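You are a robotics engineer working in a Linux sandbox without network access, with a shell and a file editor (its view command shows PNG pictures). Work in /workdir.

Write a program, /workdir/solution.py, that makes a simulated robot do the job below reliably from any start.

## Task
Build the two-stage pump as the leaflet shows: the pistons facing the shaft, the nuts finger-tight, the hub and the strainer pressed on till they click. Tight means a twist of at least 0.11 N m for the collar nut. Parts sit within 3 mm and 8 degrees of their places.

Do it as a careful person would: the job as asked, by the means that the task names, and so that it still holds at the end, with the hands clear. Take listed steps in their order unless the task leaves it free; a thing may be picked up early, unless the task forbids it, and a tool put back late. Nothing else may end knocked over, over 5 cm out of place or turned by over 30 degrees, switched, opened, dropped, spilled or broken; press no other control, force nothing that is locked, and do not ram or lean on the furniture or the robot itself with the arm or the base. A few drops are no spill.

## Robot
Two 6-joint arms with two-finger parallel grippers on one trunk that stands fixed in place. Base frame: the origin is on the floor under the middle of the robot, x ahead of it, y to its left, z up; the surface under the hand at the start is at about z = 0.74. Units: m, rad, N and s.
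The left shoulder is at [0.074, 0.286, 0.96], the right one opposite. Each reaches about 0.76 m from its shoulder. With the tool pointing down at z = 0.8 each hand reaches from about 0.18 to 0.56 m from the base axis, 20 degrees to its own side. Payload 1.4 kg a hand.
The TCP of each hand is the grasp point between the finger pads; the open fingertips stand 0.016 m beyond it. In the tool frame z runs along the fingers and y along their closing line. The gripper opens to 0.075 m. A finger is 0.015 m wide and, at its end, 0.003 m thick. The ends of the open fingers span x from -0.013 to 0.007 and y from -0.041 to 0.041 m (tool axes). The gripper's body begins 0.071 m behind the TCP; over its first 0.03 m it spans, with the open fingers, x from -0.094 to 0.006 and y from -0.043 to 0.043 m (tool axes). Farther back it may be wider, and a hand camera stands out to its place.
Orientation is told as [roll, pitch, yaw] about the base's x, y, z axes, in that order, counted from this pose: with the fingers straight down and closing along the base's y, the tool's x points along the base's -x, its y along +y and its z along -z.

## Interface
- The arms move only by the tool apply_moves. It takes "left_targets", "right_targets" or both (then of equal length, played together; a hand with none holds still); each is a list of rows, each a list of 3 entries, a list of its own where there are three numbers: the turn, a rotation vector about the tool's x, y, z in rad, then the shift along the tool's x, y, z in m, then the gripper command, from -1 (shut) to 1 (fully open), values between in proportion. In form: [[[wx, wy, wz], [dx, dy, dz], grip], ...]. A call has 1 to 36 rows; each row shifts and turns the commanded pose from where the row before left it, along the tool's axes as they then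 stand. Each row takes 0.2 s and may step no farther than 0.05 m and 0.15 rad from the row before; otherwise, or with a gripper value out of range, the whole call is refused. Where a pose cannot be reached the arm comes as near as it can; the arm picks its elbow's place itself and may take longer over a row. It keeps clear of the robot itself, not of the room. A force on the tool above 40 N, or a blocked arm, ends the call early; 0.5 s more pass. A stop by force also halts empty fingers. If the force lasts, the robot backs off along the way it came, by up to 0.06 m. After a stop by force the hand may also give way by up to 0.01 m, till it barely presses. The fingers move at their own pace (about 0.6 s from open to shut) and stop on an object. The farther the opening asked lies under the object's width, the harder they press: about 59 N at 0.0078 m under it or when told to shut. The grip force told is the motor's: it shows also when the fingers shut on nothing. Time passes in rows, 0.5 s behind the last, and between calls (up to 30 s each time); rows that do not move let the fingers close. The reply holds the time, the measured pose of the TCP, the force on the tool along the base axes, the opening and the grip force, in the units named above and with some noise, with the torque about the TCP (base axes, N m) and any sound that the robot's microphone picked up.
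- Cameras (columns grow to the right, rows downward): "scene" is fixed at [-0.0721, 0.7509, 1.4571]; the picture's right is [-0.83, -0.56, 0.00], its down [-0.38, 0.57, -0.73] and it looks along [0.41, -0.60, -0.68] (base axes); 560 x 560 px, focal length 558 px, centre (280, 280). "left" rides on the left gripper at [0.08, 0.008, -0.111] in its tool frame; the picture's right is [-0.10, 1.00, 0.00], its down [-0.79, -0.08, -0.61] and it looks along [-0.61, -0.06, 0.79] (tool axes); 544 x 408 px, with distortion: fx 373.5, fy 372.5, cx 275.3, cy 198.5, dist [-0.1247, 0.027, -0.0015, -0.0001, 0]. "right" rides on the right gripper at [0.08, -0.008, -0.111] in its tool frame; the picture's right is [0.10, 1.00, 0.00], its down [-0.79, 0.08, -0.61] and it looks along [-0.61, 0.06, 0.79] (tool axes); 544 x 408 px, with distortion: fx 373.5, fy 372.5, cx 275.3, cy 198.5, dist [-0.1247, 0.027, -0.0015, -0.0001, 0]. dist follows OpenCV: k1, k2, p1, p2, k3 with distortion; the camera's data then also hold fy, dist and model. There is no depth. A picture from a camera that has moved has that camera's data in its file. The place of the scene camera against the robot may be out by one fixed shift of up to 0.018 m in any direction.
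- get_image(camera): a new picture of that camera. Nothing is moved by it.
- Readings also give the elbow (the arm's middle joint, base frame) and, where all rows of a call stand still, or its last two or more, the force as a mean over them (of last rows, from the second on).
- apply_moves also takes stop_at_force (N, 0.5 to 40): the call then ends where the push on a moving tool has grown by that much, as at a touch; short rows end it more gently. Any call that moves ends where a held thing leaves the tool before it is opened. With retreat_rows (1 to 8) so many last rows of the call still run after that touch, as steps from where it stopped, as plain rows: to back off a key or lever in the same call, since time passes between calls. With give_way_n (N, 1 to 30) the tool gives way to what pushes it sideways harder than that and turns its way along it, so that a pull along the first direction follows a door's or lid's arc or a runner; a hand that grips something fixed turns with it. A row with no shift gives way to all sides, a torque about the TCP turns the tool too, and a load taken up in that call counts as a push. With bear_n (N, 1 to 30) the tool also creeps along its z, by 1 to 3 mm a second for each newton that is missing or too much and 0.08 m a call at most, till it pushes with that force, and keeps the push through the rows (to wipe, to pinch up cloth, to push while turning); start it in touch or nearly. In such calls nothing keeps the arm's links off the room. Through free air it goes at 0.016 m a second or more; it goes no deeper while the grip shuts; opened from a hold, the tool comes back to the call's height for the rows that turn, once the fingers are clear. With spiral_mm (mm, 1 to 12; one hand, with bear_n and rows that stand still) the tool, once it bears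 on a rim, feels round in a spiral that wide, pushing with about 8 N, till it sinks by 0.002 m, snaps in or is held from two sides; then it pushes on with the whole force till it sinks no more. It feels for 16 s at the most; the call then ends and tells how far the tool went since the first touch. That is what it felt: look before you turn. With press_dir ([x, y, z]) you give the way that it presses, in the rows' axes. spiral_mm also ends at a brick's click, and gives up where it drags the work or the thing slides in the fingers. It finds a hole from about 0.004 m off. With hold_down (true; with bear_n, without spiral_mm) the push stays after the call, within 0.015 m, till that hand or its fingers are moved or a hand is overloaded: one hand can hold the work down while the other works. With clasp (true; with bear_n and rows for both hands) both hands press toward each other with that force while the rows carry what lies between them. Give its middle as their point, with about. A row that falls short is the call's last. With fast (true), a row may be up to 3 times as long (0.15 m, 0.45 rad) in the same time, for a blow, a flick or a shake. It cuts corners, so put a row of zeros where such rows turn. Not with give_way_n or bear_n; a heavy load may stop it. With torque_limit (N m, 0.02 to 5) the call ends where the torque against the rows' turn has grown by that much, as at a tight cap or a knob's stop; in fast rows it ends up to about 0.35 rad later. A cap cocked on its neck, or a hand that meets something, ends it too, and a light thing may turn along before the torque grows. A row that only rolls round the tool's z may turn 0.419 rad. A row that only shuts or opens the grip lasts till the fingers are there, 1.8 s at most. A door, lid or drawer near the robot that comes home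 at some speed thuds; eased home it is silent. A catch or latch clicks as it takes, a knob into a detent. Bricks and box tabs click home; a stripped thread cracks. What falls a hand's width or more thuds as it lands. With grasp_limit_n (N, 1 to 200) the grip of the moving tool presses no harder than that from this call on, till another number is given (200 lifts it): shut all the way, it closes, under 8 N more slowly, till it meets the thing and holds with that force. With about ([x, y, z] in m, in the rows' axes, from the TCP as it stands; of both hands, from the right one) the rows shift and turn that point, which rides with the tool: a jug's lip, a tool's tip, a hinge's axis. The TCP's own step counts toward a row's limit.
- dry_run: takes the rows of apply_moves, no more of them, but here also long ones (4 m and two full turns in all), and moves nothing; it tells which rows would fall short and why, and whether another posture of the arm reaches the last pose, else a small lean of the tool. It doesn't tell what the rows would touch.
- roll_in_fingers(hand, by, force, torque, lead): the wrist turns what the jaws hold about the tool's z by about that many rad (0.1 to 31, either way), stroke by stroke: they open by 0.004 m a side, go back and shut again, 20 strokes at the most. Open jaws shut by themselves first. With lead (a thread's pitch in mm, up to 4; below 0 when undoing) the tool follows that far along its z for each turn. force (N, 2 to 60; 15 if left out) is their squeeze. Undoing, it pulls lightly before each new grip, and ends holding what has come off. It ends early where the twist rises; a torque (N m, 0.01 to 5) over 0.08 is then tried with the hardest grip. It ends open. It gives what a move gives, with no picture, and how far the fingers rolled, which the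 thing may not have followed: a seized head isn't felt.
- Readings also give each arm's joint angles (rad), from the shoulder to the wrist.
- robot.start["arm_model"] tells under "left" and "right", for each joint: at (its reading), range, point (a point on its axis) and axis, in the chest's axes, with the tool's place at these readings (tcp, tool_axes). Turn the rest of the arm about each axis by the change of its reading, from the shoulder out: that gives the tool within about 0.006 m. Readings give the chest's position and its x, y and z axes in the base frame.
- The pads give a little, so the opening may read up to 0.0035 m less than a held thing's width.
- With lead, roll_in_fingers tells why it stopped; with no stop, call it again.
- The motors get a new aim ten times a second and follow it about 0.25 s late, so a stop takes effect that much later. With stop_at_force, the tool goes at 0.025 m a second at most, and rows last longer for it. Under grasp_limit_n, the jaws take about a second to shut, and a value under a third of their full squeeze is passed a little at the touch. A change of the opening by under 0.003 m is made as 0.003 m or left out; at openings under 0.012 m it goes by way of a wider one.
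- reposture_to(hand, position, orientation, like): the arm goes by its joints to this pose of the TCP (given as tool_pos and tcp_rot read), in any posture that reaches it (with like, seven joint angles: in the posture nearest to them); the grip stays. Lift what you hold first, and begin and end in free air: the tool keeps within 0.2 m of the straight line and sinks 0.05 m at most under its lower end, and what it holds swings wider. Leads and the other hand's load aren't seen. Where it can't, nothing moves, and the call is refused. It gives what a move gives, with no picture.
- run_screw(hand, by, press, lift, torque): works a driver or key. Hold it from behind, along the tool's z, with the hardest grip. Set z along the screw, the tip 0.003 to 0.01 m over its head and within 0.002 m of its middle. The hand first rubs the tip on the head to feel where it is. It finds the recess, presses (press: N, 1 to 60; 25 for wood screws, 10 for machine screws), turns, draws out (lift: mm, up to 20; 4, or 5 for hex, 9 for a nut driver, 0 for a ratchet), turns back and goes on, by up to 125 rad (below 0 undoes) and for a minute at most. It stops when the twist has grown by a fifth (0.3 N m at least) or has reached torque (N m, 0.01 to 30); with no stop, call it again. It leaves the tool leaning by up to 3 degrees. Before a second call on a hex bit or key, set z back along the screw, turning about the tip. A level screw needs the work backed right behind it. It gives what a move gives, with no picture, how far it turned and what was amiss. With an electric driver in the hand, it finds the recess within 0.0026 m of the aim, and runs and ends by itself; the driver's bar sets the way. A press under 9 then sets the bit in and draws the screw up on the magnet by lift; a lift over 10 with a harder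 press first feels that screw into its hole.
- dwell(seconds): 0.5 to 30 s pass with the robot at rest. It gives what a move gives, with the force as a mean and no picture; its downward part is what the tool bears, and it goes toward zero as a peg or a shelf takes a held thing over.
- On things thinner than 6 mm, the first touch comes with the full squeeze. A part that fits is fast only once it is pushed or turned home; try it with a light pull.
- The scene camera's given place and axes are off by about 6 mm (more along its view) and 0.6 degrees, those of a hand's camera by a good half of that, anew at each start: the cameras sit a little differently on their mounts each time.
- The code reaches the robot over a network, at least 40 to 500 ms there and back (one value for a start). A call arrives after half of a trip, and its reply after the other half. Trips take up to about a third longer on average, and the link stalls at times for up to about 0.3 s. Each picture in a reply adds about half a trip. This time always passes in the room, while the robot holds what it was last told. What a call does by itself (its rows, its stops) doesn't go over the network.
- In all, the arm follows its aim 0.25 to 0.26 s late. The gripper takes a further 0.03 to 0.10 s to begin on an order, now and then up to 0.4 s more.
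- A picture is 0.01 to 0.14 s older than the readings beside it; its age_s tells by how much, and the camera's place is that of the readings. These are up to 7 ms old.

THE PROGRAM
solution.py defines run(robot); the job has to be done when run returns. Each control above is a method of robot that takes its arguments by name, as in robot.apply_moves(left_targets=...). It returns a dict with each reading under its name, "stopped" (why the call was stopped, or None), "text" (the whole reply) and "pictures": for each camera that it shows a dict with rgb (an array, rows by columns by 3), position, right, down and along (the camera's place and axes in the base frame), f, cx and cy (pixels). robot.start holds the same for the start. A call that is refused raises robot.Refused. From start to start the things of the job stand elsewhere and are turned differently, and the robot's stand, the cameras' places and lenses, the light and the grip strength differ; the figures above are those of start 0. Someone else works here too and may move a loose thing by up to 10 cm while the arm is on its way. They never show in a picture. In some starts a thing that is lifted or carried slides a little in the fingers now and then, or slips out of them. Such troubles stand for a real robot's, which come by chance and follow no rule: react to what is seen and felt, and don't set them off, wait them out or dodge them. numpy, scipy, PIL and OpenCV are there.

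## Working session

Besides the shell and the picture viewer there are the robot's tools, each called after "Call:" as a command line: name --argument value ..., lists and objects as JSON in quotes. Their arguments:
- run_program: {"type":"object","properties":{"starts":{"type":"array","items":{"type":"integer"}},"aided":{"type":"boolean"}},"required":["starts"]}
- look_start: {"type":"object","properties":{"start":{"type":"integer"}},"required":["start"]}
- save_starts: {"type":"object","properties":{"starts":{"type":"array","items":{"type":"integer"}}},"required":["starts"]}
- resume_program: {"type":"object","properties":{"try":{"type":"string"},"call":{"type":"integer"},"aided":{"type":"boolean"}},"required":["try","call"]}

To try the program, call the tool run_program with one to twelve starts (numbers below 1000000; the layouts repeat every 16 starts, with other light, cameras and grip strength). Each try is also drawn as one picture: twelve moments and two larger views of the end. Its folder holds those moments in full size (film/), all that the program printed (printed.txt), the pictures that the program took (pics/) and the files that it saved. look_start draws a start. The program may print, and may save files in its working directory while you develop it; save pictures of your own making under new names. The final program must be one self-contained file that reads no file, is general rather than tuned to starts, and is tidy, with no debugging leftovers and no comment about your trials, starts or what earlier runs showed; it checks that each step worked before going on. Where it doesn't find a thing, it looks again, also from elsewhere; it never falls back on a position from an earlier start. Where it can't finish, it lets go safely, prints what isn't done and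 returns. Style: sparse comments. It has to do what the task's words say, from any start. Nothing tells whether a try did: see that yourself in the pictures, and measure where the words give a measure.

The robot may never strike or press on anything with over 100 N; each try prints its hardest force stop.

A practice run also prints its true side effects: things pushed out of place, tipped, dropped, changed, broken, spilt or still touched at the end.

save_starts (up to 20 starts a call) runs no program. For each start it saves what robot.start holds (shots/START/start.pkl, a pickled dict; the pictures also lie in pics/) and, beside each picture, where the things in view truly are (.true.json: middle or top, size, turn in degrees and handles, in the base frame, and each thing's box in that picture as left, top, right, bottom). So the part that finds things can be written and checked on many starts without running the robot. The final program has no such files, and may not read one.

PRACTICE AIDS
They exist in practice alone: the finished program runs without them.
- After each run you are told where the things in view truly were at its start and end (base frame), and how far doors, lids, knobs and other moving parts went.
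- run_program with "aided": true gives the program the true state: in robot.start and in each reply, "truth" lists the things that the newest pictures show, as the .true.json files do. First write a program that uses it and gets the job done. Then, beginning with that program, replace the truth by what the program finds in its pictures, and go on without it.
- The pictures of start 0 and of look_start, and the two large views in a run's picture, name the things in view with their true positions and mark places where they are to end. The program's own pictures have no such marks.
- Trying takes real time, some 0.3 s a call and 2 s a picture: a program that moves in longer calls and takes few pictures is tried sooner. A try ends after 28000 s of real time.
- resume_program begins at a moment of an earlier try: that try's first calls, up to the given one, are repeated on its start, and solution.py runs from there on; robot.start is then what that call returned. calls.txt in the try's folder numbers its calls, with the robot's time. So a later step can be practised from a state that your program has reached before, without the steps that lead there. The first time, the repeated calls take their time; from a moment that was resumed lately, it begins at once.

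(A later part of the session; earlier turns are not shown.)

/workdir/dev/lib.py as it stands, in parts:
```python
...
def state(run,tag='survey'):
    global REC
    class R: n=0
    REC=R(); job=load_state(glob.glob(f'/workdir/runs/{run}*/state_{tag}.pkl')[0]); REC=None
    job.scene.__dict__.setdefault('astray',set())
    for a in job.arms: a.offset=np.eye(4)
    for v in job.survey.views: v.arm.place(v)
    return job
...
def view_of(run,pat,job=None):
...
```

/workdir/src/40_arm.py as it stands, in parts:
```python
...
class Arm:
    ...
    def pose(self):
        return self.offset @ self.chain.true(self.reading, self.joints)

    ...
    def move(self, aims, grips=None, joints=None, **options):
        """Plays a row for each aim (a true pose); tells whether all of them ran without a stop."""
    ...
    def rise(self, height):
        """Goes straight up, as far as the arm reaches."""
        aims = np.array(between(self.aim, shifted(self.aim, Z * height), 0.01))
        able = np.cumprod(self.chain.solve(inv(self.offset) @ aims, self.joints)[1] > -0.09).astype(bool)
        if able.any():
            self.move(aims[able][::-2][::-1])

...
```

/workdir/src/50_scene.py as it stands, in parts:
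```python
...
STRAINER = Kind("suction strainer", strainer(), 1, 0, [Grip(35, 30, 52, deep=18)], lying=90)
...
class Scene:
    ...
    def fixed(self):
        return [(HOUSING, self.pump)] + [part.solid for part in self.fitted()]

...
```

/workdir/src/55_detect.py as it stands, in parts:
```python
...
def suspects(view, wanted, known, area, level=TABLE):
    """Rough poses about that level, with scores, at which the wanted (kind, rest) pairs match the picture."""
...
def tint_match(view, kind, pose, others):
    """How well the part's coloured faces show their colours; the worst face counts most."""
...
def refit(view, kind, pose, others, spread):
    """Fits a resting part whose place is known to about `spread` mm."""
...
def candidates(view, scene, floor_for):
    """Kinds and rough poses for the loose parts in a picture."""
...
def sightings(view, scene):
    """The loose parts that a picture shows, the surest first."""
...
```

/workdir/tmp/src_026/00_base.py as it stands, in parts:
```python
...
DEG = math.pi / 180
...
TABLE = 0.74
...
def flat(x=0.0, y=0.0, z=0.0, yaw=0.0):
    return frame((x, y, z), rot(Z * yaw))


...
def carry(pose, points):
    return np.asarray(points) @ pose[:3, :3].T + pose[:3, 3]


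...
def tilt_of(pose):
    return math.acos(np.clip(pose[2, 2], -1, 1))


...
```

```bash
cd /workdir; wc -l runs/034_start21/log.txt; awk '$1>=612' runs/034_start21/log.txt | grep -v "  pump " | cut -c1-170 | head -130
```

```text
504 runs/034_start21/log.txt
 613   fitted coupling hub 0.444 330 [-0.1 0.1 0.3 2.6 -1.3 -33.9] [-0.6 -0.3 107.5 11.4 -7.3 -2304.9]
 613 STATE 14 real 1090 s sim 1.01e+03
 613 suction strainer left 0.0846 True tool [7.0 -0.0] [0.449 0.277 0.766] 35
 616   seen gear board drive spider suction strainer [0.958 0.494 0.000 0.000 0.000 0.000]
 616   part 0.0145 0.00879 291 [-2.8 0.7 -0.4 -0.0 0.0 0.0]
 616 SEARCH suction strainer [0.450 0.278 0.766]
 616 views 4 0 0
 620 suction strainer left 8.11 False tool [36.8 -0.3] [0.525 0.247 0.759] 35
 622   seen suction strainer suction strainer [-1.4 -2.1 -1.8 -3.8 -32.4 5.1]
 624   part 0.386 0.323 287 [-0.3 0.0 0.3 -14.2 -4.2 -4.8]
 632   closed 34.7 35 0 [-0.6 0.1 -0.0 -0.5 -2.7 0.1] [-0.700 0.100 0.100]
 634   held 0.57 197 [0.2 -0.2 -0.8 0.4 14.3 -0.0] wide 0.624 [-3.6 -0.5 -2.7 -25.7 175.3 0.5]
 636   held 0.691 156 [-0.9 0.1 -1.1 -0.4 6.5 0.0] wide 0.706 [-0.9 0.0 -1.5 -0.9 7.3 0.0]
 638   down -3.19
 641 suction strainer left 0.0834 True tool [7.0 -0.0] [0.420 0.316 0.766] 35
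 643   seen gear board suction strainer [-0.353 -1.103 0.000 0.000 0.000 0.000]
 643   part 0.168 0.0367 297 [1.8 8.7 0.5 -0.0 0.0 0.0]
 643 SEARCH suction strainer [0.420 0.315 0.766]
 643 suction strainer left 11.3 False tool [-30.4 0.6] [0.425 0.327 0.777] 35
 645   seen suction strainer [-4.2 -0.6 2.7 -40.6 -75.4 6.8]
 647   part 0.528 0.487 211 [-0.0 1.1 0.5 80.6 -3.5 4.5]
 651   closed 34.7 35 0 [-0.4 -0.7 0.2 -0.5 -4.2 1.9] [-1.200 -0.300 0.300]
 653   held 0.378 111 [-0.5 -0.0 1.3 0.0 3.7 -0.0] wide 0.53 [0.3 -1.4 2.3 94.6 46.7 5.8]
 655   held 0.56 146 [0.6 -0.3 0.6 -0.3 4.1 0.0] wide 0.591 [0.5 -0.4 -1.7 -1.6 6.5 0.0]
 656   down -2.09
 659 suction strainer left 14.3 False tool [-19.6 -0.1] [0.428 0.321 0.766] 35
 661   seen gear board [-0.279 1.145 0.000 0.000 0.000 0.000]
 661 SEARCH suction strainer [0.428 0.322 0.766]
 661 views 4 0 0
 665 suction strainer left 8.11 False tool [36.8 -0.7] [0.443 0.333 0.759] 35
 667   seen suction strainer [-2.8 -1.2 -0.3 -1.2 -23.4 -9.8]
 669   part 0.523 0.489 291 [0.0 -0.0 -0.0 19.9 -1.7 -0.4]
 674   closed 34.7 35 0 [0.6 -1.0 -0.6 3.3 1.4 -2.5] [-1.6 -0.5 3.2]
 676   held 0.64 193 [-0.1 -0.2 0.1 0.9 14.1 -0.0] wide 0.658 [-0.2 0.0 0.2 12.7 22.2 -14.5]
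 678   held 0.494 194 [-0.4 0.1 -0.2 0.8 4.5 -0.0] wide 0.59 [-4.8 -0.0 -3.4 2.2 153.3 -0.0]
 680   down -3.11
 683 suction strainer left 0.0834 True tool [7.0 -0.0] [0.423 0.315 0.766] 35
 685   seen gear board suction strainer [0.857 -1.081 0.000 0.000 0.000 0.000]
 685   part 0.196 0.0532 296 [1.5 9.4 0.4 -0.0 -0.0 0.0]
 685 SEARCH suction strainer [0.424 0.313 0.766]
 685 suction strainer left 11.4 False tool [-30.4 1.0] [0.427 0.326 0.777] 35
 687   seen suction strainer [-4.1 -1.4 2.0 -62.0 -54.5 33.0]
 689   part 0.598 0.521 211 [0.4 0.8 -0.1 54.6 -23.0 33.9]
 695   closed 35 35 0 [0.2 0.2 -0.1 -6.2 -1.6 0.5] [-0.200 0.200 -0.200]
 697   held 0.345 106 [-1.0 0.1 1.0 0.3 3.0 -0.0] wide 0.479 [-0.5 -2.3 1.1 120.6 41.9 -6.4]
 699   held 0.523 132 [-0.245 -0.227 0.592 -1.314 1.228 0.000] wide 0.588 [-0.2 -0.1 3.5 -2.2 1.1 0.0]
 701   down -2.06
 704 suction strainer left 13.9 False tool [-25.1 0.1] [0.431 0.321 0.766] 35
 706   seen  [0.000 0.000 0.000 0.000 0.000 0.000]
 706 SEARCH suction strainer [0.431 0.321 0.766]
 706 views 4 0 0
 710 suction strainer left 12.3 False tool [26.9 -2.6] [0.449 0.328 0.764] 35
 712   seen suction strainer drive spider [-1.7 -1.2 -1.9 79.9 360.3 -123.8]
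 712 TROUBLE the suction strainer can't be taken
 712 suction strainer left 8.23 False tool [36.8 1.6] [0.445 0.326 0.760] 35
 714   seen suction strainer [0.1 0.9 0.3 -3.3 -45.4 5.1]
 716   part 0.468 0.422 292 [0.0 -0.0 -0.0 11.4 -5.6 0.7]
 720   closed 34.3 35 0 [0.4 -0.0 -0.4 0.9 -0.7 2.6] [-1.400 -0.300 0.100]
 722   held 0.519 193 [0.1 -0.1 -0.2 -0.2 12.0 -0.0] wide 0.627 [-3.9 -0.7 -1.4 -46.6 184.8 -26.2]
 724   held 0.634 154 [-0.3 -0.2 -1.6 0.4 -13.5 0.0] wide 0.69 [-0.9 -0.2 -2.6 1.0 11.3 0.0]
 725   down -3.32
 728 suction strainer left 0.0834 True tool [7.0 -0.0] [0.423 0.316 0.766] 35
 730   seen gear board suction strainer [0.587 -0.028 0.000 0.000 0.000 0.000]
 730   part 0.167 0.0381 298 [-0.0 9.1 0.4 -0.0 0.0 0.0]
 730 SEARCH suction strainer [0.423 0.316 0.766]
 730 suction strainer left 11.3 False tool [-30.4 0.5] [0.426 0.328 0.777] 35
 732   seen suction strainer [-4.4 -1.6 2.4 -71.8 -72.3 22.0]
 734   part 0.597 0.525 208 [0.0 0.1 0.1 6.3 -3.8 -4.7]
 739   closed 34.7 35 0 [0.3 0.3 -0.3 3.4 4.5 -0.2] [-0.800 -0.100 0.200]
 741   held 0.427 112 [-0.3 -0.2 1.9 -0.5 3.5 0.0] wide 0.523 [0.5 -2.0 2.0 99.8 45.3 -3.6]
 743   held 0.439 144 [0.2 -0.0 1.5 0.3 -0.8 -0.0] wide 0.459 [0.2 -0.0 2.3 1.3 -1.5 -0.0]
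 744   down 1.23
 747 suction strainer left 14.3 False tool [-19.6 -0.2] [0.429 0.321 0.766] 35
 749   seen gear board [-1.358 0.861 0.000 0.000 0.000 0.000]
 749 SEARCH suction strainer [0.428 0.322 0.766]
 749 views 4 0 0
 753 suction strainer left 7.93 False tool [32.0 2.6] [0.432 0.330 0.759] 35
 755   seen suction strainer [1.3 1.0 -0.5 18.9 -40.8 -5.8]
 757   part 0.561 0.519 290 [-0.0 0.0 0.0 3.8 -0.1 -0.0]
 760   closed 34.7 35 0 [-0.392 -0.494 -0.343 1.358 0.514 0.935] [-0.900 0.600 -0.100]
 762   held 0.56 206 [-0.2 0.0 -1.5 -0.6 -13.5 0.0] wide 0.586 [-0.3 0.0 -2.0 -6.6 -19.3 -5.8]
 764   held 0.609 205 [0.1 0.0 0.2 -0.9 -3.8 0.0] wide 0.612 [0.1 0.0 0.2 -1.9 -4.7 0.0]
 766   down 9.31
 769 suction strainer left 0.0835 True tool [7.0 -0.0] [0.422 0.319 0.766] 35
 771   seen gear board [0.450 -0.940 0.000 0.000 0.000 0.000]
 771   part 0.514 0.466 299 [2.4 2.1 -0.3 0.0 -0.0 0.0]
 773   part 0.516 0.437 294 [-1.435 0.735 0.200 0.000 -0.000 0.000]
 776   closed 34.3 35 0 [0.4 -0.4 0.1 2.0 0.6 -4.0] [-0.7 -0.5 2.5]
 778   held 0.523 212 [0.0 -0.3 1.0 -1.2 -17.1 0.0] wide 0.571 [1.8 -0.3 -0.1 -0.1 18.2 0.0]
 780   held 0.523 213 [-1.2 0.1 0.8 1.4 16.2 0.0] wide 0.558 [-1.6 0.2 1.3 2.9 21.9 0.0]
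 780   align [0.6 -1.0 1.4 -10.2 -9.9 3.4]
 784   held 0.529 213 [-0.4 0.1 0.4 1.0 5.5 0.0] wide 0.531 [-0.5 0.1 0.4 1.8 6.6 0.0]
 784   align [-0.4 -1.0 1.0 -3.9 1.3 -4.5]
 789   held 0.536 213 [-0.046 0.018 0.059 0.696 0.449 0.000] wide 0.536 [-0.059 0.013 0.074 1.394 0.504 0.000]
 789   align [-0.8 1.3 -2.7 5.8 -5.4 0.5]
 794   held 0.538 213 [-0.016 -0.013 0.013 0.590 -0.014 0.000] wide 0.536 [-0.020 -0.018 0.015 1.164 0.043 0.000]
 794   align [-0.5 0.4 -0.1 -0.7 2.6 1.8]
 797   press -0.753 [0.0 -1.0 1.4 -6.0 -2.2 -0.4] [-0.5 0.4 6.6] 
 798   home -2.57 [-1.8 1.4 28.2] heard: snap
 803   fitted suction strainer 0.558 276 [0.2 -0.3 -0.3 13.1 6.8 0.0] [-88.4 0.0 32.3 14.3 -12.1 -2356.1]
 803 STATE 15 real 1477 s sim 1.4e+03
 803 drive spider left 1.38 True tool [7.0 0.0] [0.510 0.094 0.746] 40
 805   seen drive spider [-0.4 0.9 0.0 0.0 0.0 1.7]
 807   part 0.575 0.548 391 [-0.8 -1.0 1.3 0.0 -0.0 -3.7]
 809   closed 35.7 40 0 [0.9 -0.7 -1.6 -3.7 -0.3 7.0] [-3.5 1.6 -0.4]
 811   squash 0.33 0.475 0.517
 811   held 0.517 332 [0.8 -0.1 0.1 0.5 12.5 0.8] wide 0.529 [0.8 -0.1 0.0 1.5 24.4 1.0]
 813   squash 0.348 0.505 0.55
 813   held 0.55 334 [0.5 -0.0 -0.6 0.8 5.7 0.8] wide 0.556 [0.8 -0.1 -1.0 1.9 9.0 1.4]
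 815   down -0.387
 818 drive spider left 1.32 True tool [7.0 -0.0] [0.420 0.320 0.745] 40
 820   seen drive spider [-0.690 0.363 0.000 0.000 -0.000 1.038]
 822   part 0.616 0.59 392 [-0.7 0.4 1.7 0.0 -0.0 0.7]
 825   closed 35.7 40 0 [0.6 -0.2 -0.3 -1.6 2.6 -0.9] [0.600 0.500 0.400]
 827   squash 0.319 0.487 0.558
 827   held 0.558 338 [0.7 -0.1 -0.8 -0.0 9.8 1.0] wide 0.568 [1.2 -0.1 -1.4 0.1 15.0 1.2]
 829   squash 0.284 0.425 0.485
 829   held 0.485 340 [0.6 -0.0 -0.7 -0.2 3.4 -0.1] wide 0.49 [1.2 -0.0 -1.4 -0.7 5.0 -0.6]
 829   fitted coupling hub 0.493 190 [-0.0 0.0 0.1 -1.2 -1.3 -4.3] [-0.5 -0.3 107.6 9.4 -6.6 -2309.2]
 829   align [1.4 -0.5 0.7 -3.8 4.9 -9.5]
 832   squash 0.294 0.45 0.506
 832   held 0.506 339 [0.277 0.011 -0.327 -0.342 1.058 -0.586] wide 0.508 [0.5 -0.0 -0.6 -0.9 1.6 -0.9]
 832   fitted coupling hub 0.508 185 [-0.0 -0.1 0.0 4.4 -2.3 0.5] [-0.6 -0.2 107.6 9.0 -12.8 -2308.7]
 832   align [0.1 0.4 0.2 -5.1 -1.1 1.5]
 833   press 6.25 [-0.4 0.9 -5.6 -2.2 2.8 1.1] [0.6 -0.6 6.3] 
 834   home 6.07 [0.3 -0.8 9.6] 
 842   pushed -0.184 [-0.3 0.4 14.3] 
 846   fitted drive spider 0.532 304 [0.3 -0.7 0.8 7.5 4.9 -14.6] [-0.6 -0.9 121.4 2.8 -7.2 -228.9]
 846 STATE 16 real 1526 s sim 1.45e+03
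```

```bash
cd /workdir; python dev/vv.py 034_start21 616:part 622 634 636 643:part 645 653 655 661 -n 3
```

```text
9
```

View /workdir/tmp/v.png

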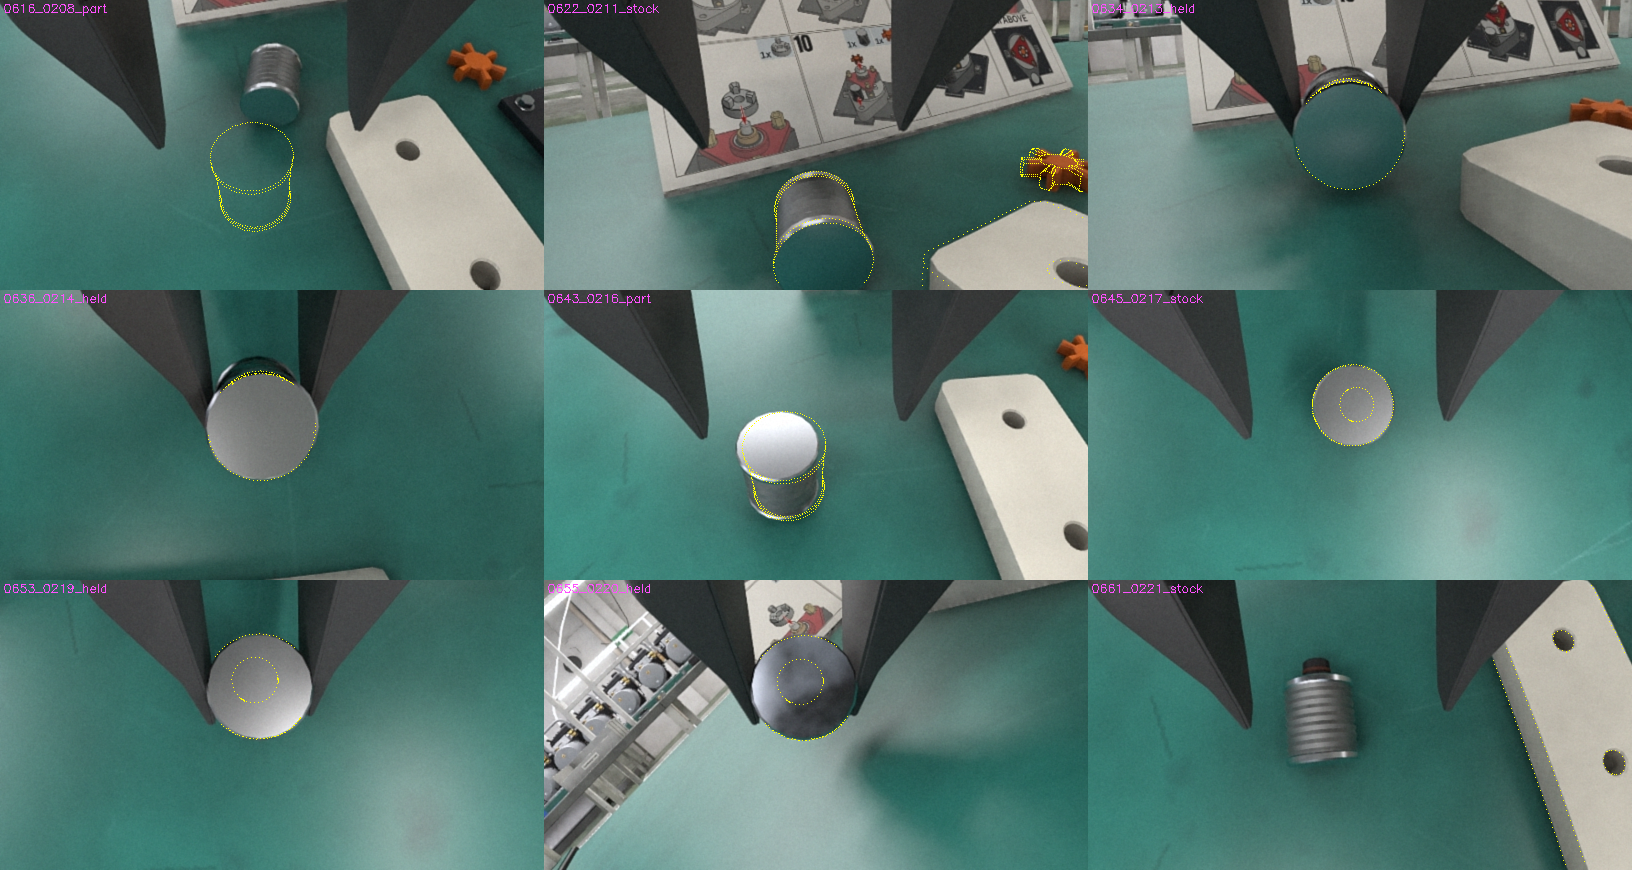

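```bash
cd /workdir; cat dev/lib.py; cat dev/t43.py
```

```text
import glob,sys,os,time
sys.path.insert(0,'/workdir/dev')
from dl import *
for _f in sorted(glob.glob('/workdir/src/*.py')):
    exec(compile(open(_f).read(),_f,'exec'),globals())
exec(compile(open('/workdir/dev/dbg.py').read(),'dbg.py','exec'),globals())
def overlay(v,items,s=2,roi=None,col=(255,255,0)):
    im=cv2.resize(v.rgb,None,fx=s,fy=s,interpolation=cv2.INTER_CUBIC)
    for it in items:
        _,_,px,n,w=v.edges(it[0],it[1],it[2] if len(it)>2 else ())
        for u in px:
            q=np.round((u+0.5)*s-0.5).astype(int)
            if s>=4: cv2.circle(im,tuple(int(a) for a in q),1,col,-1)
            else: im[max(q[1],0):q[1]+1+(s>2),max(q[0],0):q[0]+1+(s>2)]=col
    if roi is not None:
        c,r=roi; c=np.round(np.array(c)*s).astype(int); r=int(r*s); im=np.pad(im,((r,r),(r,r),(0,0)))[max(c[1],0):max(c[1],0)+2*r,max(c[0],0):max(c[0],0)+2*r]
    return im[::-1,::-1]
def state(run,tag='survey'):
    global REC
    class R: n=0
    REC=R(); job=load_state(glob.glob(f'/workdir/runs/{run}*/state_{tag}.pkl')[0]); REC=None
    job.scene.__dict__.setdefault('astray',set())
    for a in job.arms: a.offset=np.eye(4)
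    for v in job.survey.views: v.arm.place(v)
    return job
def score_scene(sc,truth,verbose=True):
    TP=truth_parts([t for t in truth if t['name']!='gear board']); pairs=[]
    for q in TP:
        c=[(norm((p.middle-q.middle)[:2]),i) for i,p in enumerate(sc.parts) if p.kind is q.kind]
        if c and min(c)[0]<.04: pairs.append((q,sc.parts[min(c)[1]]))
        else: print('MISSING',q.kind.name,q.middle)
    a=np.array([q.middle[:2] for q,p in pairs]); b=np.array([p.middle[:2] for q,p in pairs]); u,_,vt=np.linalg.svd((b-b.mean(0)).T@(a-a.mean(0))); R=u@vt
    e=(b-b.mean(0))-(a-a.mean(0))@R.T; th=math.atan2(R[1,0],R[0,0]); out=[]
    for (q,p),d in zip(pairs,e):
        dy=wrap(yaw_of(p.pose)-yaw_of(q.pose)-th,q.kind.period)/DEG if q.kind.period and q.upright else math.acos(np.clip(p.pose[:3,2]@q.pose[:3,2],-1,1))/DEG
        out.append('%s b%.1f e%.0f z%.0f y%.0f'%(q.kind.name.split()[-1][:4],p.belief,norm(d)*1e3,(p.middle-q.middle)[2]*1e3,dy))
    if verbose: print(' | '.join(out))
    print('extra',[(p.kind.name,round(p.belief,1),p.middle.round(2)) for p in sc.guesses if p not in [b for a,b in pairs]])
def view_of(run,pat,job=None):
    f=sorted(glob.glob(glob.glob('/workdir/runs/%s*'%run)[0]+'/v/%s'%pat))[0]; v=pickle.load(open(f,'rb'))
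    V=View.__new__(View); V.__dict__.update(v['cam']); V.rgb=v['rgb']; V._slopes=V._tints=None; V.opening=v['opening']; V.pose=v['mount']
    mask=np.zeros(V.rgb.shape[:2],np.uint8)
    for side,shape in FINGERS.items():
        for wedge in shape.pieces: cv2.fillConvexPoly(mask,cv2.convexHull(np.round(V.pixels(wedge.corners()*MM+Y*side*V.opening/2)).astype(np.int32)),1)
    V.blocked=cv2.dilate(mask,np.ones((5,5),np.uint8))>0; V.pose=v['pose']; V.tool=v['tool']; V.rec=v
    if job: V.arm=job.arms[v['side']=='right']
    return V
from lib import *
job=state('030_start28','1'); sc=job.scene
old=sc.loose(SHAFT)[0]; print(old.middle, tilt_of(old.pose)/DEG)
for n in (165,170,176,180,182,184,186):
    v=view_of('030_start28','%04d*stock*'%n,job); t=time.time()
    print(n,[(p.kind.name,round(p.belief,1),((p.middle-old.middle)*1e3).round(1).tolist(),round(tilt_of(p.pose)/DEG,1)) for p in sightings(v,sc) if p.kind is SHAFT],'%.1f'%(time.time()-t))
```

```bash
cd /workdir/dev; cat > t46.py <<'E'
from lib import *
job=state('034_start21','14'); sc=job.scene; sc.astray={STRAINER}
import functools
for n in (643,645,685,687,730):
    v=view_of('034_start21','%04d*stock*'%n,job)
    print('--',n)
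    ff=functools.cache(sc.floor_for)
    for kind,placed in candidates(v,sc,ff):
        if kind is STRAINER:
            fit=refit(v,kind,placed,sc.fixed(),2); p=fit.move@placed
            print('  tilt %.0f->%.0f q %.2f weak %.2f n %.0f'%(tilt_of(placed)/DEG,tilt_of(p)/DEG,fit.quality,fit.weakest,fit.count),(carry(p,kind.shape.middle)*1e3).round(0),'gap %.1f'%(-ff(kind).rise(p[None],kind.cloud,0.1)[0]*1e3))
    print([(p.kind.name,round(p.belief,1),(p.middle*1e3).round(0).tolist(),round(tilt_of(p.pose)/DEG,1)) for p in sightings(v,sc) if p.kind is STRAINER])
E
python t46.py 2>&1 | cut -c1-200
```

```text
-- 643
  tilt 144->142 q 0.46 weak 0.27 n 221 [437. 326. 769.] gap -3.1
  tilt 36->38 q 0.51 weak 0.39 n 197 [440. 325. 764.] gap -0.4
  tilt 180->179 q 0.56 weak 0.46 n 297 [425. 327. 777.] gap 10.5
[('suction strainer', np.float64(1.0), [425.0, 327.0, 777.0], 178.6)]
-- 645
[]
-- 685
  tilt 36->39 q 0.51 weak 0.24 n 179 [441. 324. 767.] gap 2.1
  tilt 144->142 q 0.44 weak 0.29 n 219 [441. 329. 767.] gap -4.4
  tilt 180->179 q 0.54 weak 0.42 n 296 [428. 325. 777.] gap 10.5
[('suction strainer', np.float64(0.9), [427.0, 326.0, 777.0], 178.7)]
-- 687
[]
-- 730
  tilt 144->143 q 0.48 weak 0.38 n 220 [440. 332. 765.] gap -6.3
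  tilt 36->38 q 0.51 weak 0.33 n 194 [442. 326. 763.] gap -1.3
  tilt 180->179 q 0.54 weak 0.45 n 298 [425. 328. 777.] gap 10.7
[('suction strainer', np.float64(0.9), [426.0, 328.0, 777.0], 178.6)]
```

```bash
cd /workdir/dev; cat > t47.py <<'E'
from lib import *
job=state('034_start21','14'); sc=job.scene; sc.astray={STRAINER}
for n in (643,645,685,687,730,771):
    v=view_of('034_start21','%04d*stock*'%n,job)
    print('--',n, v.pose[:3,3])
    for s,k,r,p in suspects(v,[(STRAINER,0),(STRAINER,1)],sc.fixed(),sc.in_reach): print('  ',round(s,2),r,(carry(p,k.shape.middle)*1e3).round())
    p=flat(.425,.327,TABLE); f=refit(v,STRAINER,p,[],3); print('  upright',f.quality,f.weakest,f.count,f.state*1e3,tint_match(v,STRAINER,f.move@p,[]))
E
python t47.py 2>&1 | cut -c1-200
```

```text
-- 643 [0.33 0.32 0.93]
   0.7 0 [420. 327. 769.]
  upright 0.5347208261629657 0.47367663495588336 298.47508253178677 [-1.31 -0.05 -1.1  -0.    0.   -0.  ] 1.0
-- 645 [0.43 0.34 0.96]
   0.75 0 [421. 327. 769.]
  upright 0.711563192747776 0.6734462462137466 147.98382374912393 [-5.23 -0.15  0.28  0.   -0.   -0.  ] 0.9983414176880844
-- 685 [0.33 0.32 0.92]
   0.72 0 [424. 325. 769.]
  upright 0.5201520994149725 0.4604184294784229 298.06444127773 [ 1.3  -1.69 -0.7  -0.    0.   -0.  ] 1.0
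-- 687 [0.44 0.33 0.95]
   0.75 0 [424. 325. 769.]
  upright 0.779090785931023 0.738010681377361 146.96105248720193 [-2.   -2.44 -0.19  0.   -0.    0.  ] 0.9993432713305856
-- 730 [0.33 0.32 0.93]
   0.7 0 [422. 327. 769.]
  upright 0.5000480903518888 0.4561893638360096 297.68252212120507 [-0.74  0.51 -0.55 -0.    0.   -0.  ] 1.0
-- 771 [0.33 0.32 0.93]
   0.71 0 [423. 321. 769.]
  upright 0.5083038634774543 0.47017272029829954 295.5652217003727 [-0.21 -6.46 -0.5   0.   -0.   -0.  ] 0.9998459703340306
```

```bash
cd /workdir; for r in 17 18 20 21 26; do echo == $r; awk '/collar nut (left|right)/{p=1} /shaft bearing (left|right)/{p=0} p' runs/034_start$r/log.txt | egrep "collar nut (left|right)|align|press|spiral|tug|askew|TROUBLE|tight|spanner" | cut -c1-130; done
```

```text
== 17
 384 collar nut right 0.721 True tool [13.9 -0.0] [0.388 -0.095 0.748] 13
 399   align [-3.7 2.0 0.6 -6.7 9.3 10.0]
 402   align [1.1 -1.1 1.7 -7.4 -2.2 -3.1]
 409   align [0.8 0.3 0.1 -0.7 4.6 2.0]
 414   press 6.82 [0.9 0.6 -6.2 -0.7 -1.0 -1.9] [1.8 1.2 6.5] 
 417   tug 1.21 [-5.6 -5.3 -7.5] 12
 421 spanner left 0.765 120 pitch 13.9
 445   tight True 0.788
 445 collar nut left 0.373 True tool [0.000 -0.000] [0.264 0.121 0.748] 13
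 456   align [1.1 2.4 -2.5 7.3 3.9 -4.3]
 460   align [-0.4 0.3 0.6 -1.3 2.8 1.7]
 463   align [-0.1 0.0 0.6 -1.3 4.8 0.7]
 464   press 5.78 [-0.9 0.8 -5.0 1.7 1.5 -3.3] [-2.3 1.8 7.3] 
 467   tug 1.1 [-3.7 5.2 -9.2] 12
 471 spanner left 0.233 180 pitch 6.98
 493   tight True 0.687
 493 collar nut right 1.23 True tool [19.6 0.0] [0.467 -0.302 0.748] 13
 510   align [0.3 -2.1 2.3 -9.4 1.0 5.9]
 518   align [-0.4 0.1 0.6 -4.0 2.1 4.6]
 519   press 6.85 [-3.2 -3.0 -6.2 -14.6 13.8 4.5] [-0.1 1.4 6.3] 
 522   tug 5 [-2.3 -3.5 -1.0] 12
 524 TROUBLE the nut hasn't taken the thread
 531 collar nut right 1.23 True tool [19.6 -0.0] [0.379 -0.142 0.748] 13
 547   align [1.4 0.9 -4.5 -16.4 -0.6 0.6]
 550   align [-1.4 0.5 0.1 1.3 0.0 7.6]
 555   align [0.2 1.7 2.4 5.3 -1.3 0.6]
 560   align [-0.7 -1.4 -0.6 -5.0 4.4 0.1]
 565   press 7.39 [0.9 1.0 -6.8 3.9 0.6 -1.5] [-0.1 -0.9 5.5] 
 568   tug 1.5 [-3.5 -4.2 -9.3] 12
 572 spanner left 0.21 180 pitch -0
 595   tight True 0.763
== 18
 420 collar nut left 1.28 True tool [19.6 0.0] [0.358 -0.012 0.748] 13
 432   align [-1.4 -0.5 -0.8 4.3 7.6 -0.0]
 439   align [-0.2 -0.2 0.4 3.7 -0.9 2.9]
 440   press 6.18 [-2.1 1.0 -5.7 9.5 9.4 0.8] [-1.0 1.4 5.2] 
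 443   tug 1.2 [-4.6 2.5 -4.6] 11.9
 447 spanner left 1.3 120 pitch 24.2
 472   tight True 0.934
 472 collar nut right 0.731 True tool [13.9 0.0] [0.495 -0.331 0.748] 13
 489   align [2.4 -5.3 -3.7 -14.8 3.8 -3.2]
 491   align [0.8 -0.8 1.8 -4.5 3.9 -0.2]
 493   align [-0.9 0.3 -0.0 -1.9 6.7 0.6]
 498   press 7.45 [1.1 1.0 -6.8 4.5 0.6 -1.4] [2.1 1.2 6.9] 
 501   tug 0.997 [-3.9 -3.2 -8.0] 12.2
 505 spanner left 0.529 180 pitch 6.98
 528   tight True 1.29
 528 collar nut right 3.3 True tool [-23.3 0.0] [0.266 -0.269 0.748] 13
 541   align [1.0 1.9 -0.1 -8.1 -10.2 6.4]
 546   align [-0.1 0.3 0.0 6.1 0.7 -3.9]
 547   press 5.65 [-2.2 2.3 -5.3 6.3 14.9 -0.2] [-2.6 -0.3 3.8] 
 549   tug 0.767 [-1.9 -2.8 -2.6] 11.9
 553 spanner left 0.448 180 pitch 6.98
 576   tight True 0.612
== 20
 436 collar nut left 1.62 True tool [19.6 0.0] [0.321 -0.189 0.748] 13
 438 collar nut left 1.34 True tool [19.6 0.0] [0.321 -0.189 0.748] 13
 440 collar nut left 1.63 True tool [19.6 -0.0] [0.322 -0.190 0.748] 13
 457   align [2.5 -0.9 3.0 -1.2 -7.8 -1.1]
 461   align [-0.6 0.6 -1.3 5.1 2.6 -1.1]
 463   align [-0.0 0.6 0.4 2.2 -5.1 -1.1]
 468   press 6.14 [1.0 1.2 -5.6 5.4 -2.2 1.2] [0.9 -1.0 5.0] 
 471   tug 1.11 [-6.0 2.0 -7.2] 12
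 475 spanner left 1.12 120 pitch 19.6
 499   tight True 0.0869
 499 collar nut right 0.718 True tool [13.9 0.0] [0.375 -0.258 0.748] 13
 504 TROUBLE the collar nut isn't where it was
 504 collar nut right 0.822 True tool [13.9 0.0] [0.375 -0.259 0.748] 13
 506 collar nut right 0.884 True tool [13.9 0.0] [0.287 -0.287 0.748] 13
 520   align [2.2 1.7 0.8 -8.8 -0.4 1.2]
 524   align [-0.1 1.7 0.0 2.9 -1.9 5.1]
 531   align [-1.4 -0.3 -0.1 -1.3 5.9 -1.0]
 536   align [0.4 -0.6 -0.9 -3.2 -4.3 -1.8]
 541   press 5.83 [-0.3 -0.4 -5.0 -2.1 1.2 1.3] [1.3 1.7 8.5] 
 544   tug 1.37 [-0.7 -2.4 -4.4] 12
 548 spanner left 0.327 180 pitch 6.98
 572   tight True 0.0769
 572 collar nut left 3.17 True tool [24.2 0.0] [0.242 -0.226 0.748] 13
 574 collar nut left 2.27 True tool [19.6 0.0] [0.240 -0.230 0.748] 13
 590   align [3.3 2.2 0.8 11.4 12.3 -7.8]
 594   align [-1.1 -0.6 0.2 -1.4 0.9 -5.0]
 598   align [-0.7 -1.3 0.0 -3.9 0.1 0.3]
 603   align [0.7 0.4 1.7 -0.2 2.7 1.9]
 608   press 4.73 [0.5 0.5 -4.2 -0.1 -3.1 0.8] [-2.5 1.5 5.3] 
 611   tug 1.19 [-4.4 1.8 -7.7] 12
 615 spanner left 0.271 180 pitch 6.98
 639   tight True 0.766
== 21
 337 collar nut right 0.383 True tool [7.0 0.0] [0.302 -0.208 0.748] 13
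 349   align [2.5 0.3 0.3 -7.1 8.1 -4.2]
 351   align [0.8 -0.8 1.0 -4.1 5.1 -8.6]
 354   align [-0.2 0.2 0.4 2.0 4.4 -2.2]
 355   press 6.46 [-0.0 -1.1 -5.9 -2.2 4.2 -1.6] [1.6 1.8 5.5] 
 358   tug 0.923 [-4.3 -3.0 -7.1] 11.9
 362 spanner right 0.593 180 pitch 6.98
 385   tight True 0.781
 385 collar nut right 0.955 True tool [-0.000 -0.000] [0.220 0.096 0.748] 13
 400   align [1.1 1.5 0.6 0.8 10.9 -8.4]
 408   align [0.1 -0.7 0.6 -2.9 -0.0 -2.5]
 413   press 6.34 [0.7 0.2 -5.7 -0.6 -4.5 2.6] [1.4 2.2 6.3] 
 416   tug 1.11 [-0.5 1.5 -8.5] 12.3
 420 spanner right 0.186 180 pitch -0
 423   askew 0.545 [-0.9 0.4 7.4] 1.41
 433   askew 0.413 [1.1 -0.8 7.1] 1.91
 442   tight True 0.721
 442 collar nut right 1.67 True tool [0.000 -0.000] [0.214 -0.243 0.748] 13
 455   align [1.9 1.5 -1.6 6.6 12.8 -11.5]
 457   align [2.2 -2.5 0.1 -62.3 -30.2 -16.0]
 460   align [-1.3 0.3 -1.0 -6.0 -5.6 7.2]
 466   align [1.2 0.5 0.7 1.6 3.2 2.5]
 471   align [0.1 -1.5 -0.3 -3.6 0.6 -4.5]
 476   align [-0.3 -0.6 -1.1 -3.2 -0.3 -0.6]
 480   press 4.48 [0.7 -0.1 -3.9 -0.9 0.1 1.3] [-0.1 -1.4 5.8] 
 482   tug 1.93 [-0.700 -0.900 -0.700] 11.9
 486 spanner left 0.261 180 pitch 6.98
 510   tight True 0.995
== 26
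 425 collar nut right 2.99 True tool [27.8 0.0] [0.518 -0.188 0.748] 13
 437   align [1.8 -0.9 2.4 3.6 -5.6 10.7]
 442   align [-0.9 0.2 -0.6 -2.1 1.3 -4.1]
 447   press 6.99 [-3.0 -4.1 -6.5 -14.8 15.0 0.4] [0.1 0.5 5.4] 
 450   tug 4.12 [-0.700 0.300 1.200] 11.9
 452 TROUBLE the nut hasn't taken the thread
 458 collar nut left 1.87 True tool [24.2 -0.0] [0.362 -0.099 0.748] 13
 473   align [-2.8 -1.4 -1.1 11.2 5.2 -7.4]
 478   align [-0.5 0.0 -0.3 1.7 0.4 2.6]
 484   align [0.3 1.0 1.1 1.7 -0.5 -2.3]
 489   align [-1.3 1.7 -3.9 1.7 5.3 -0.7]
 494   align [-0.5 1.1 -1.3 6.6 -1.3 4.3]
 499   press 4.6 [-2.0 1.1 -4.5 7.3 8.8 -0.7] [-2.6 1.0 1.5] 
 502   tug 0.806 [-3.4 1.2 -4.2] 11.9
 506 spanner left 2.34 60 pitch 27.8
 539   tight True 0.527
 539 collar nut right 3.38 True tool [31.2 0.0] [0.643 -0.160 0.748] 13
 554   align [0.4 0.6 -0.6 4.6 4.2 7.5]
 560   align [1.6 -0.8 2.1 1.1 -2.3 2.2]
 565   align [-0.3 -1.4 -3.2 -5.2 4.4 -4.9]
 569   align [0.4 0.3 1.1 2.1 -0.7 3.9]
 570   press 6.07 [1.7 -0.7 -5.4 -6.9 -5.8 3.6] [-1.7 -1.3 6.7] 
 573   tug 1.04 [-2.1 -4.6 -3.2] 11.9
 577 spanner left 0.852 120 pitch 13.9
 605   tight True 0.249
 605 collar nut right 8.27 False tool [31.6 19.6] [0.632 -0.009 0.748] 13
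 609 collar nut right 5.92 True tool [36.8 0.0] [0.632 -0.010 0.748] 13
 626   align [-2.0 0.6 -1.7 7.7 2.8 4.6]
 636   align [-1.7 -1.8 0.2 -5.3 6.2 -3.0]
 639   align [0.8 0.1 0.3 3.8 -3.5 -1.2]
 644   press 7.96 [-1.0 -3.8 -7.5 -18.8 7.8 -7.4] [-1.7 -2.2 4.2] 
 647   tug 1.33 [1.4 2.5 2.0] 11.5
 651 spanner left 0.733 120 pitch 13.9
 654   askew 0.186 [-2.5 -2.3 6.6] 37.7
 654 TROUBLE the nut isn't seen on its thread
 656   askew 0 [-0.0 -0.9 7.9] 9
 659   askew 0.129 [3.0 3.2 6.7] 47
 661   askew 0.344 [-0.3 4.6 6.9] 46.1
 663   askew 0.157 [-1.4 1.4 7.1] 24.8
 673 TROUBLE no way is found to take the collar nut
 677 TROUBLE no way is found to take the collar nut
 681 TROUBLE no way is found to take the collar nut
 685 TROUBLE no way is found to take the collar nut
 689 TROUBLE no way is found to take the collar nut
```

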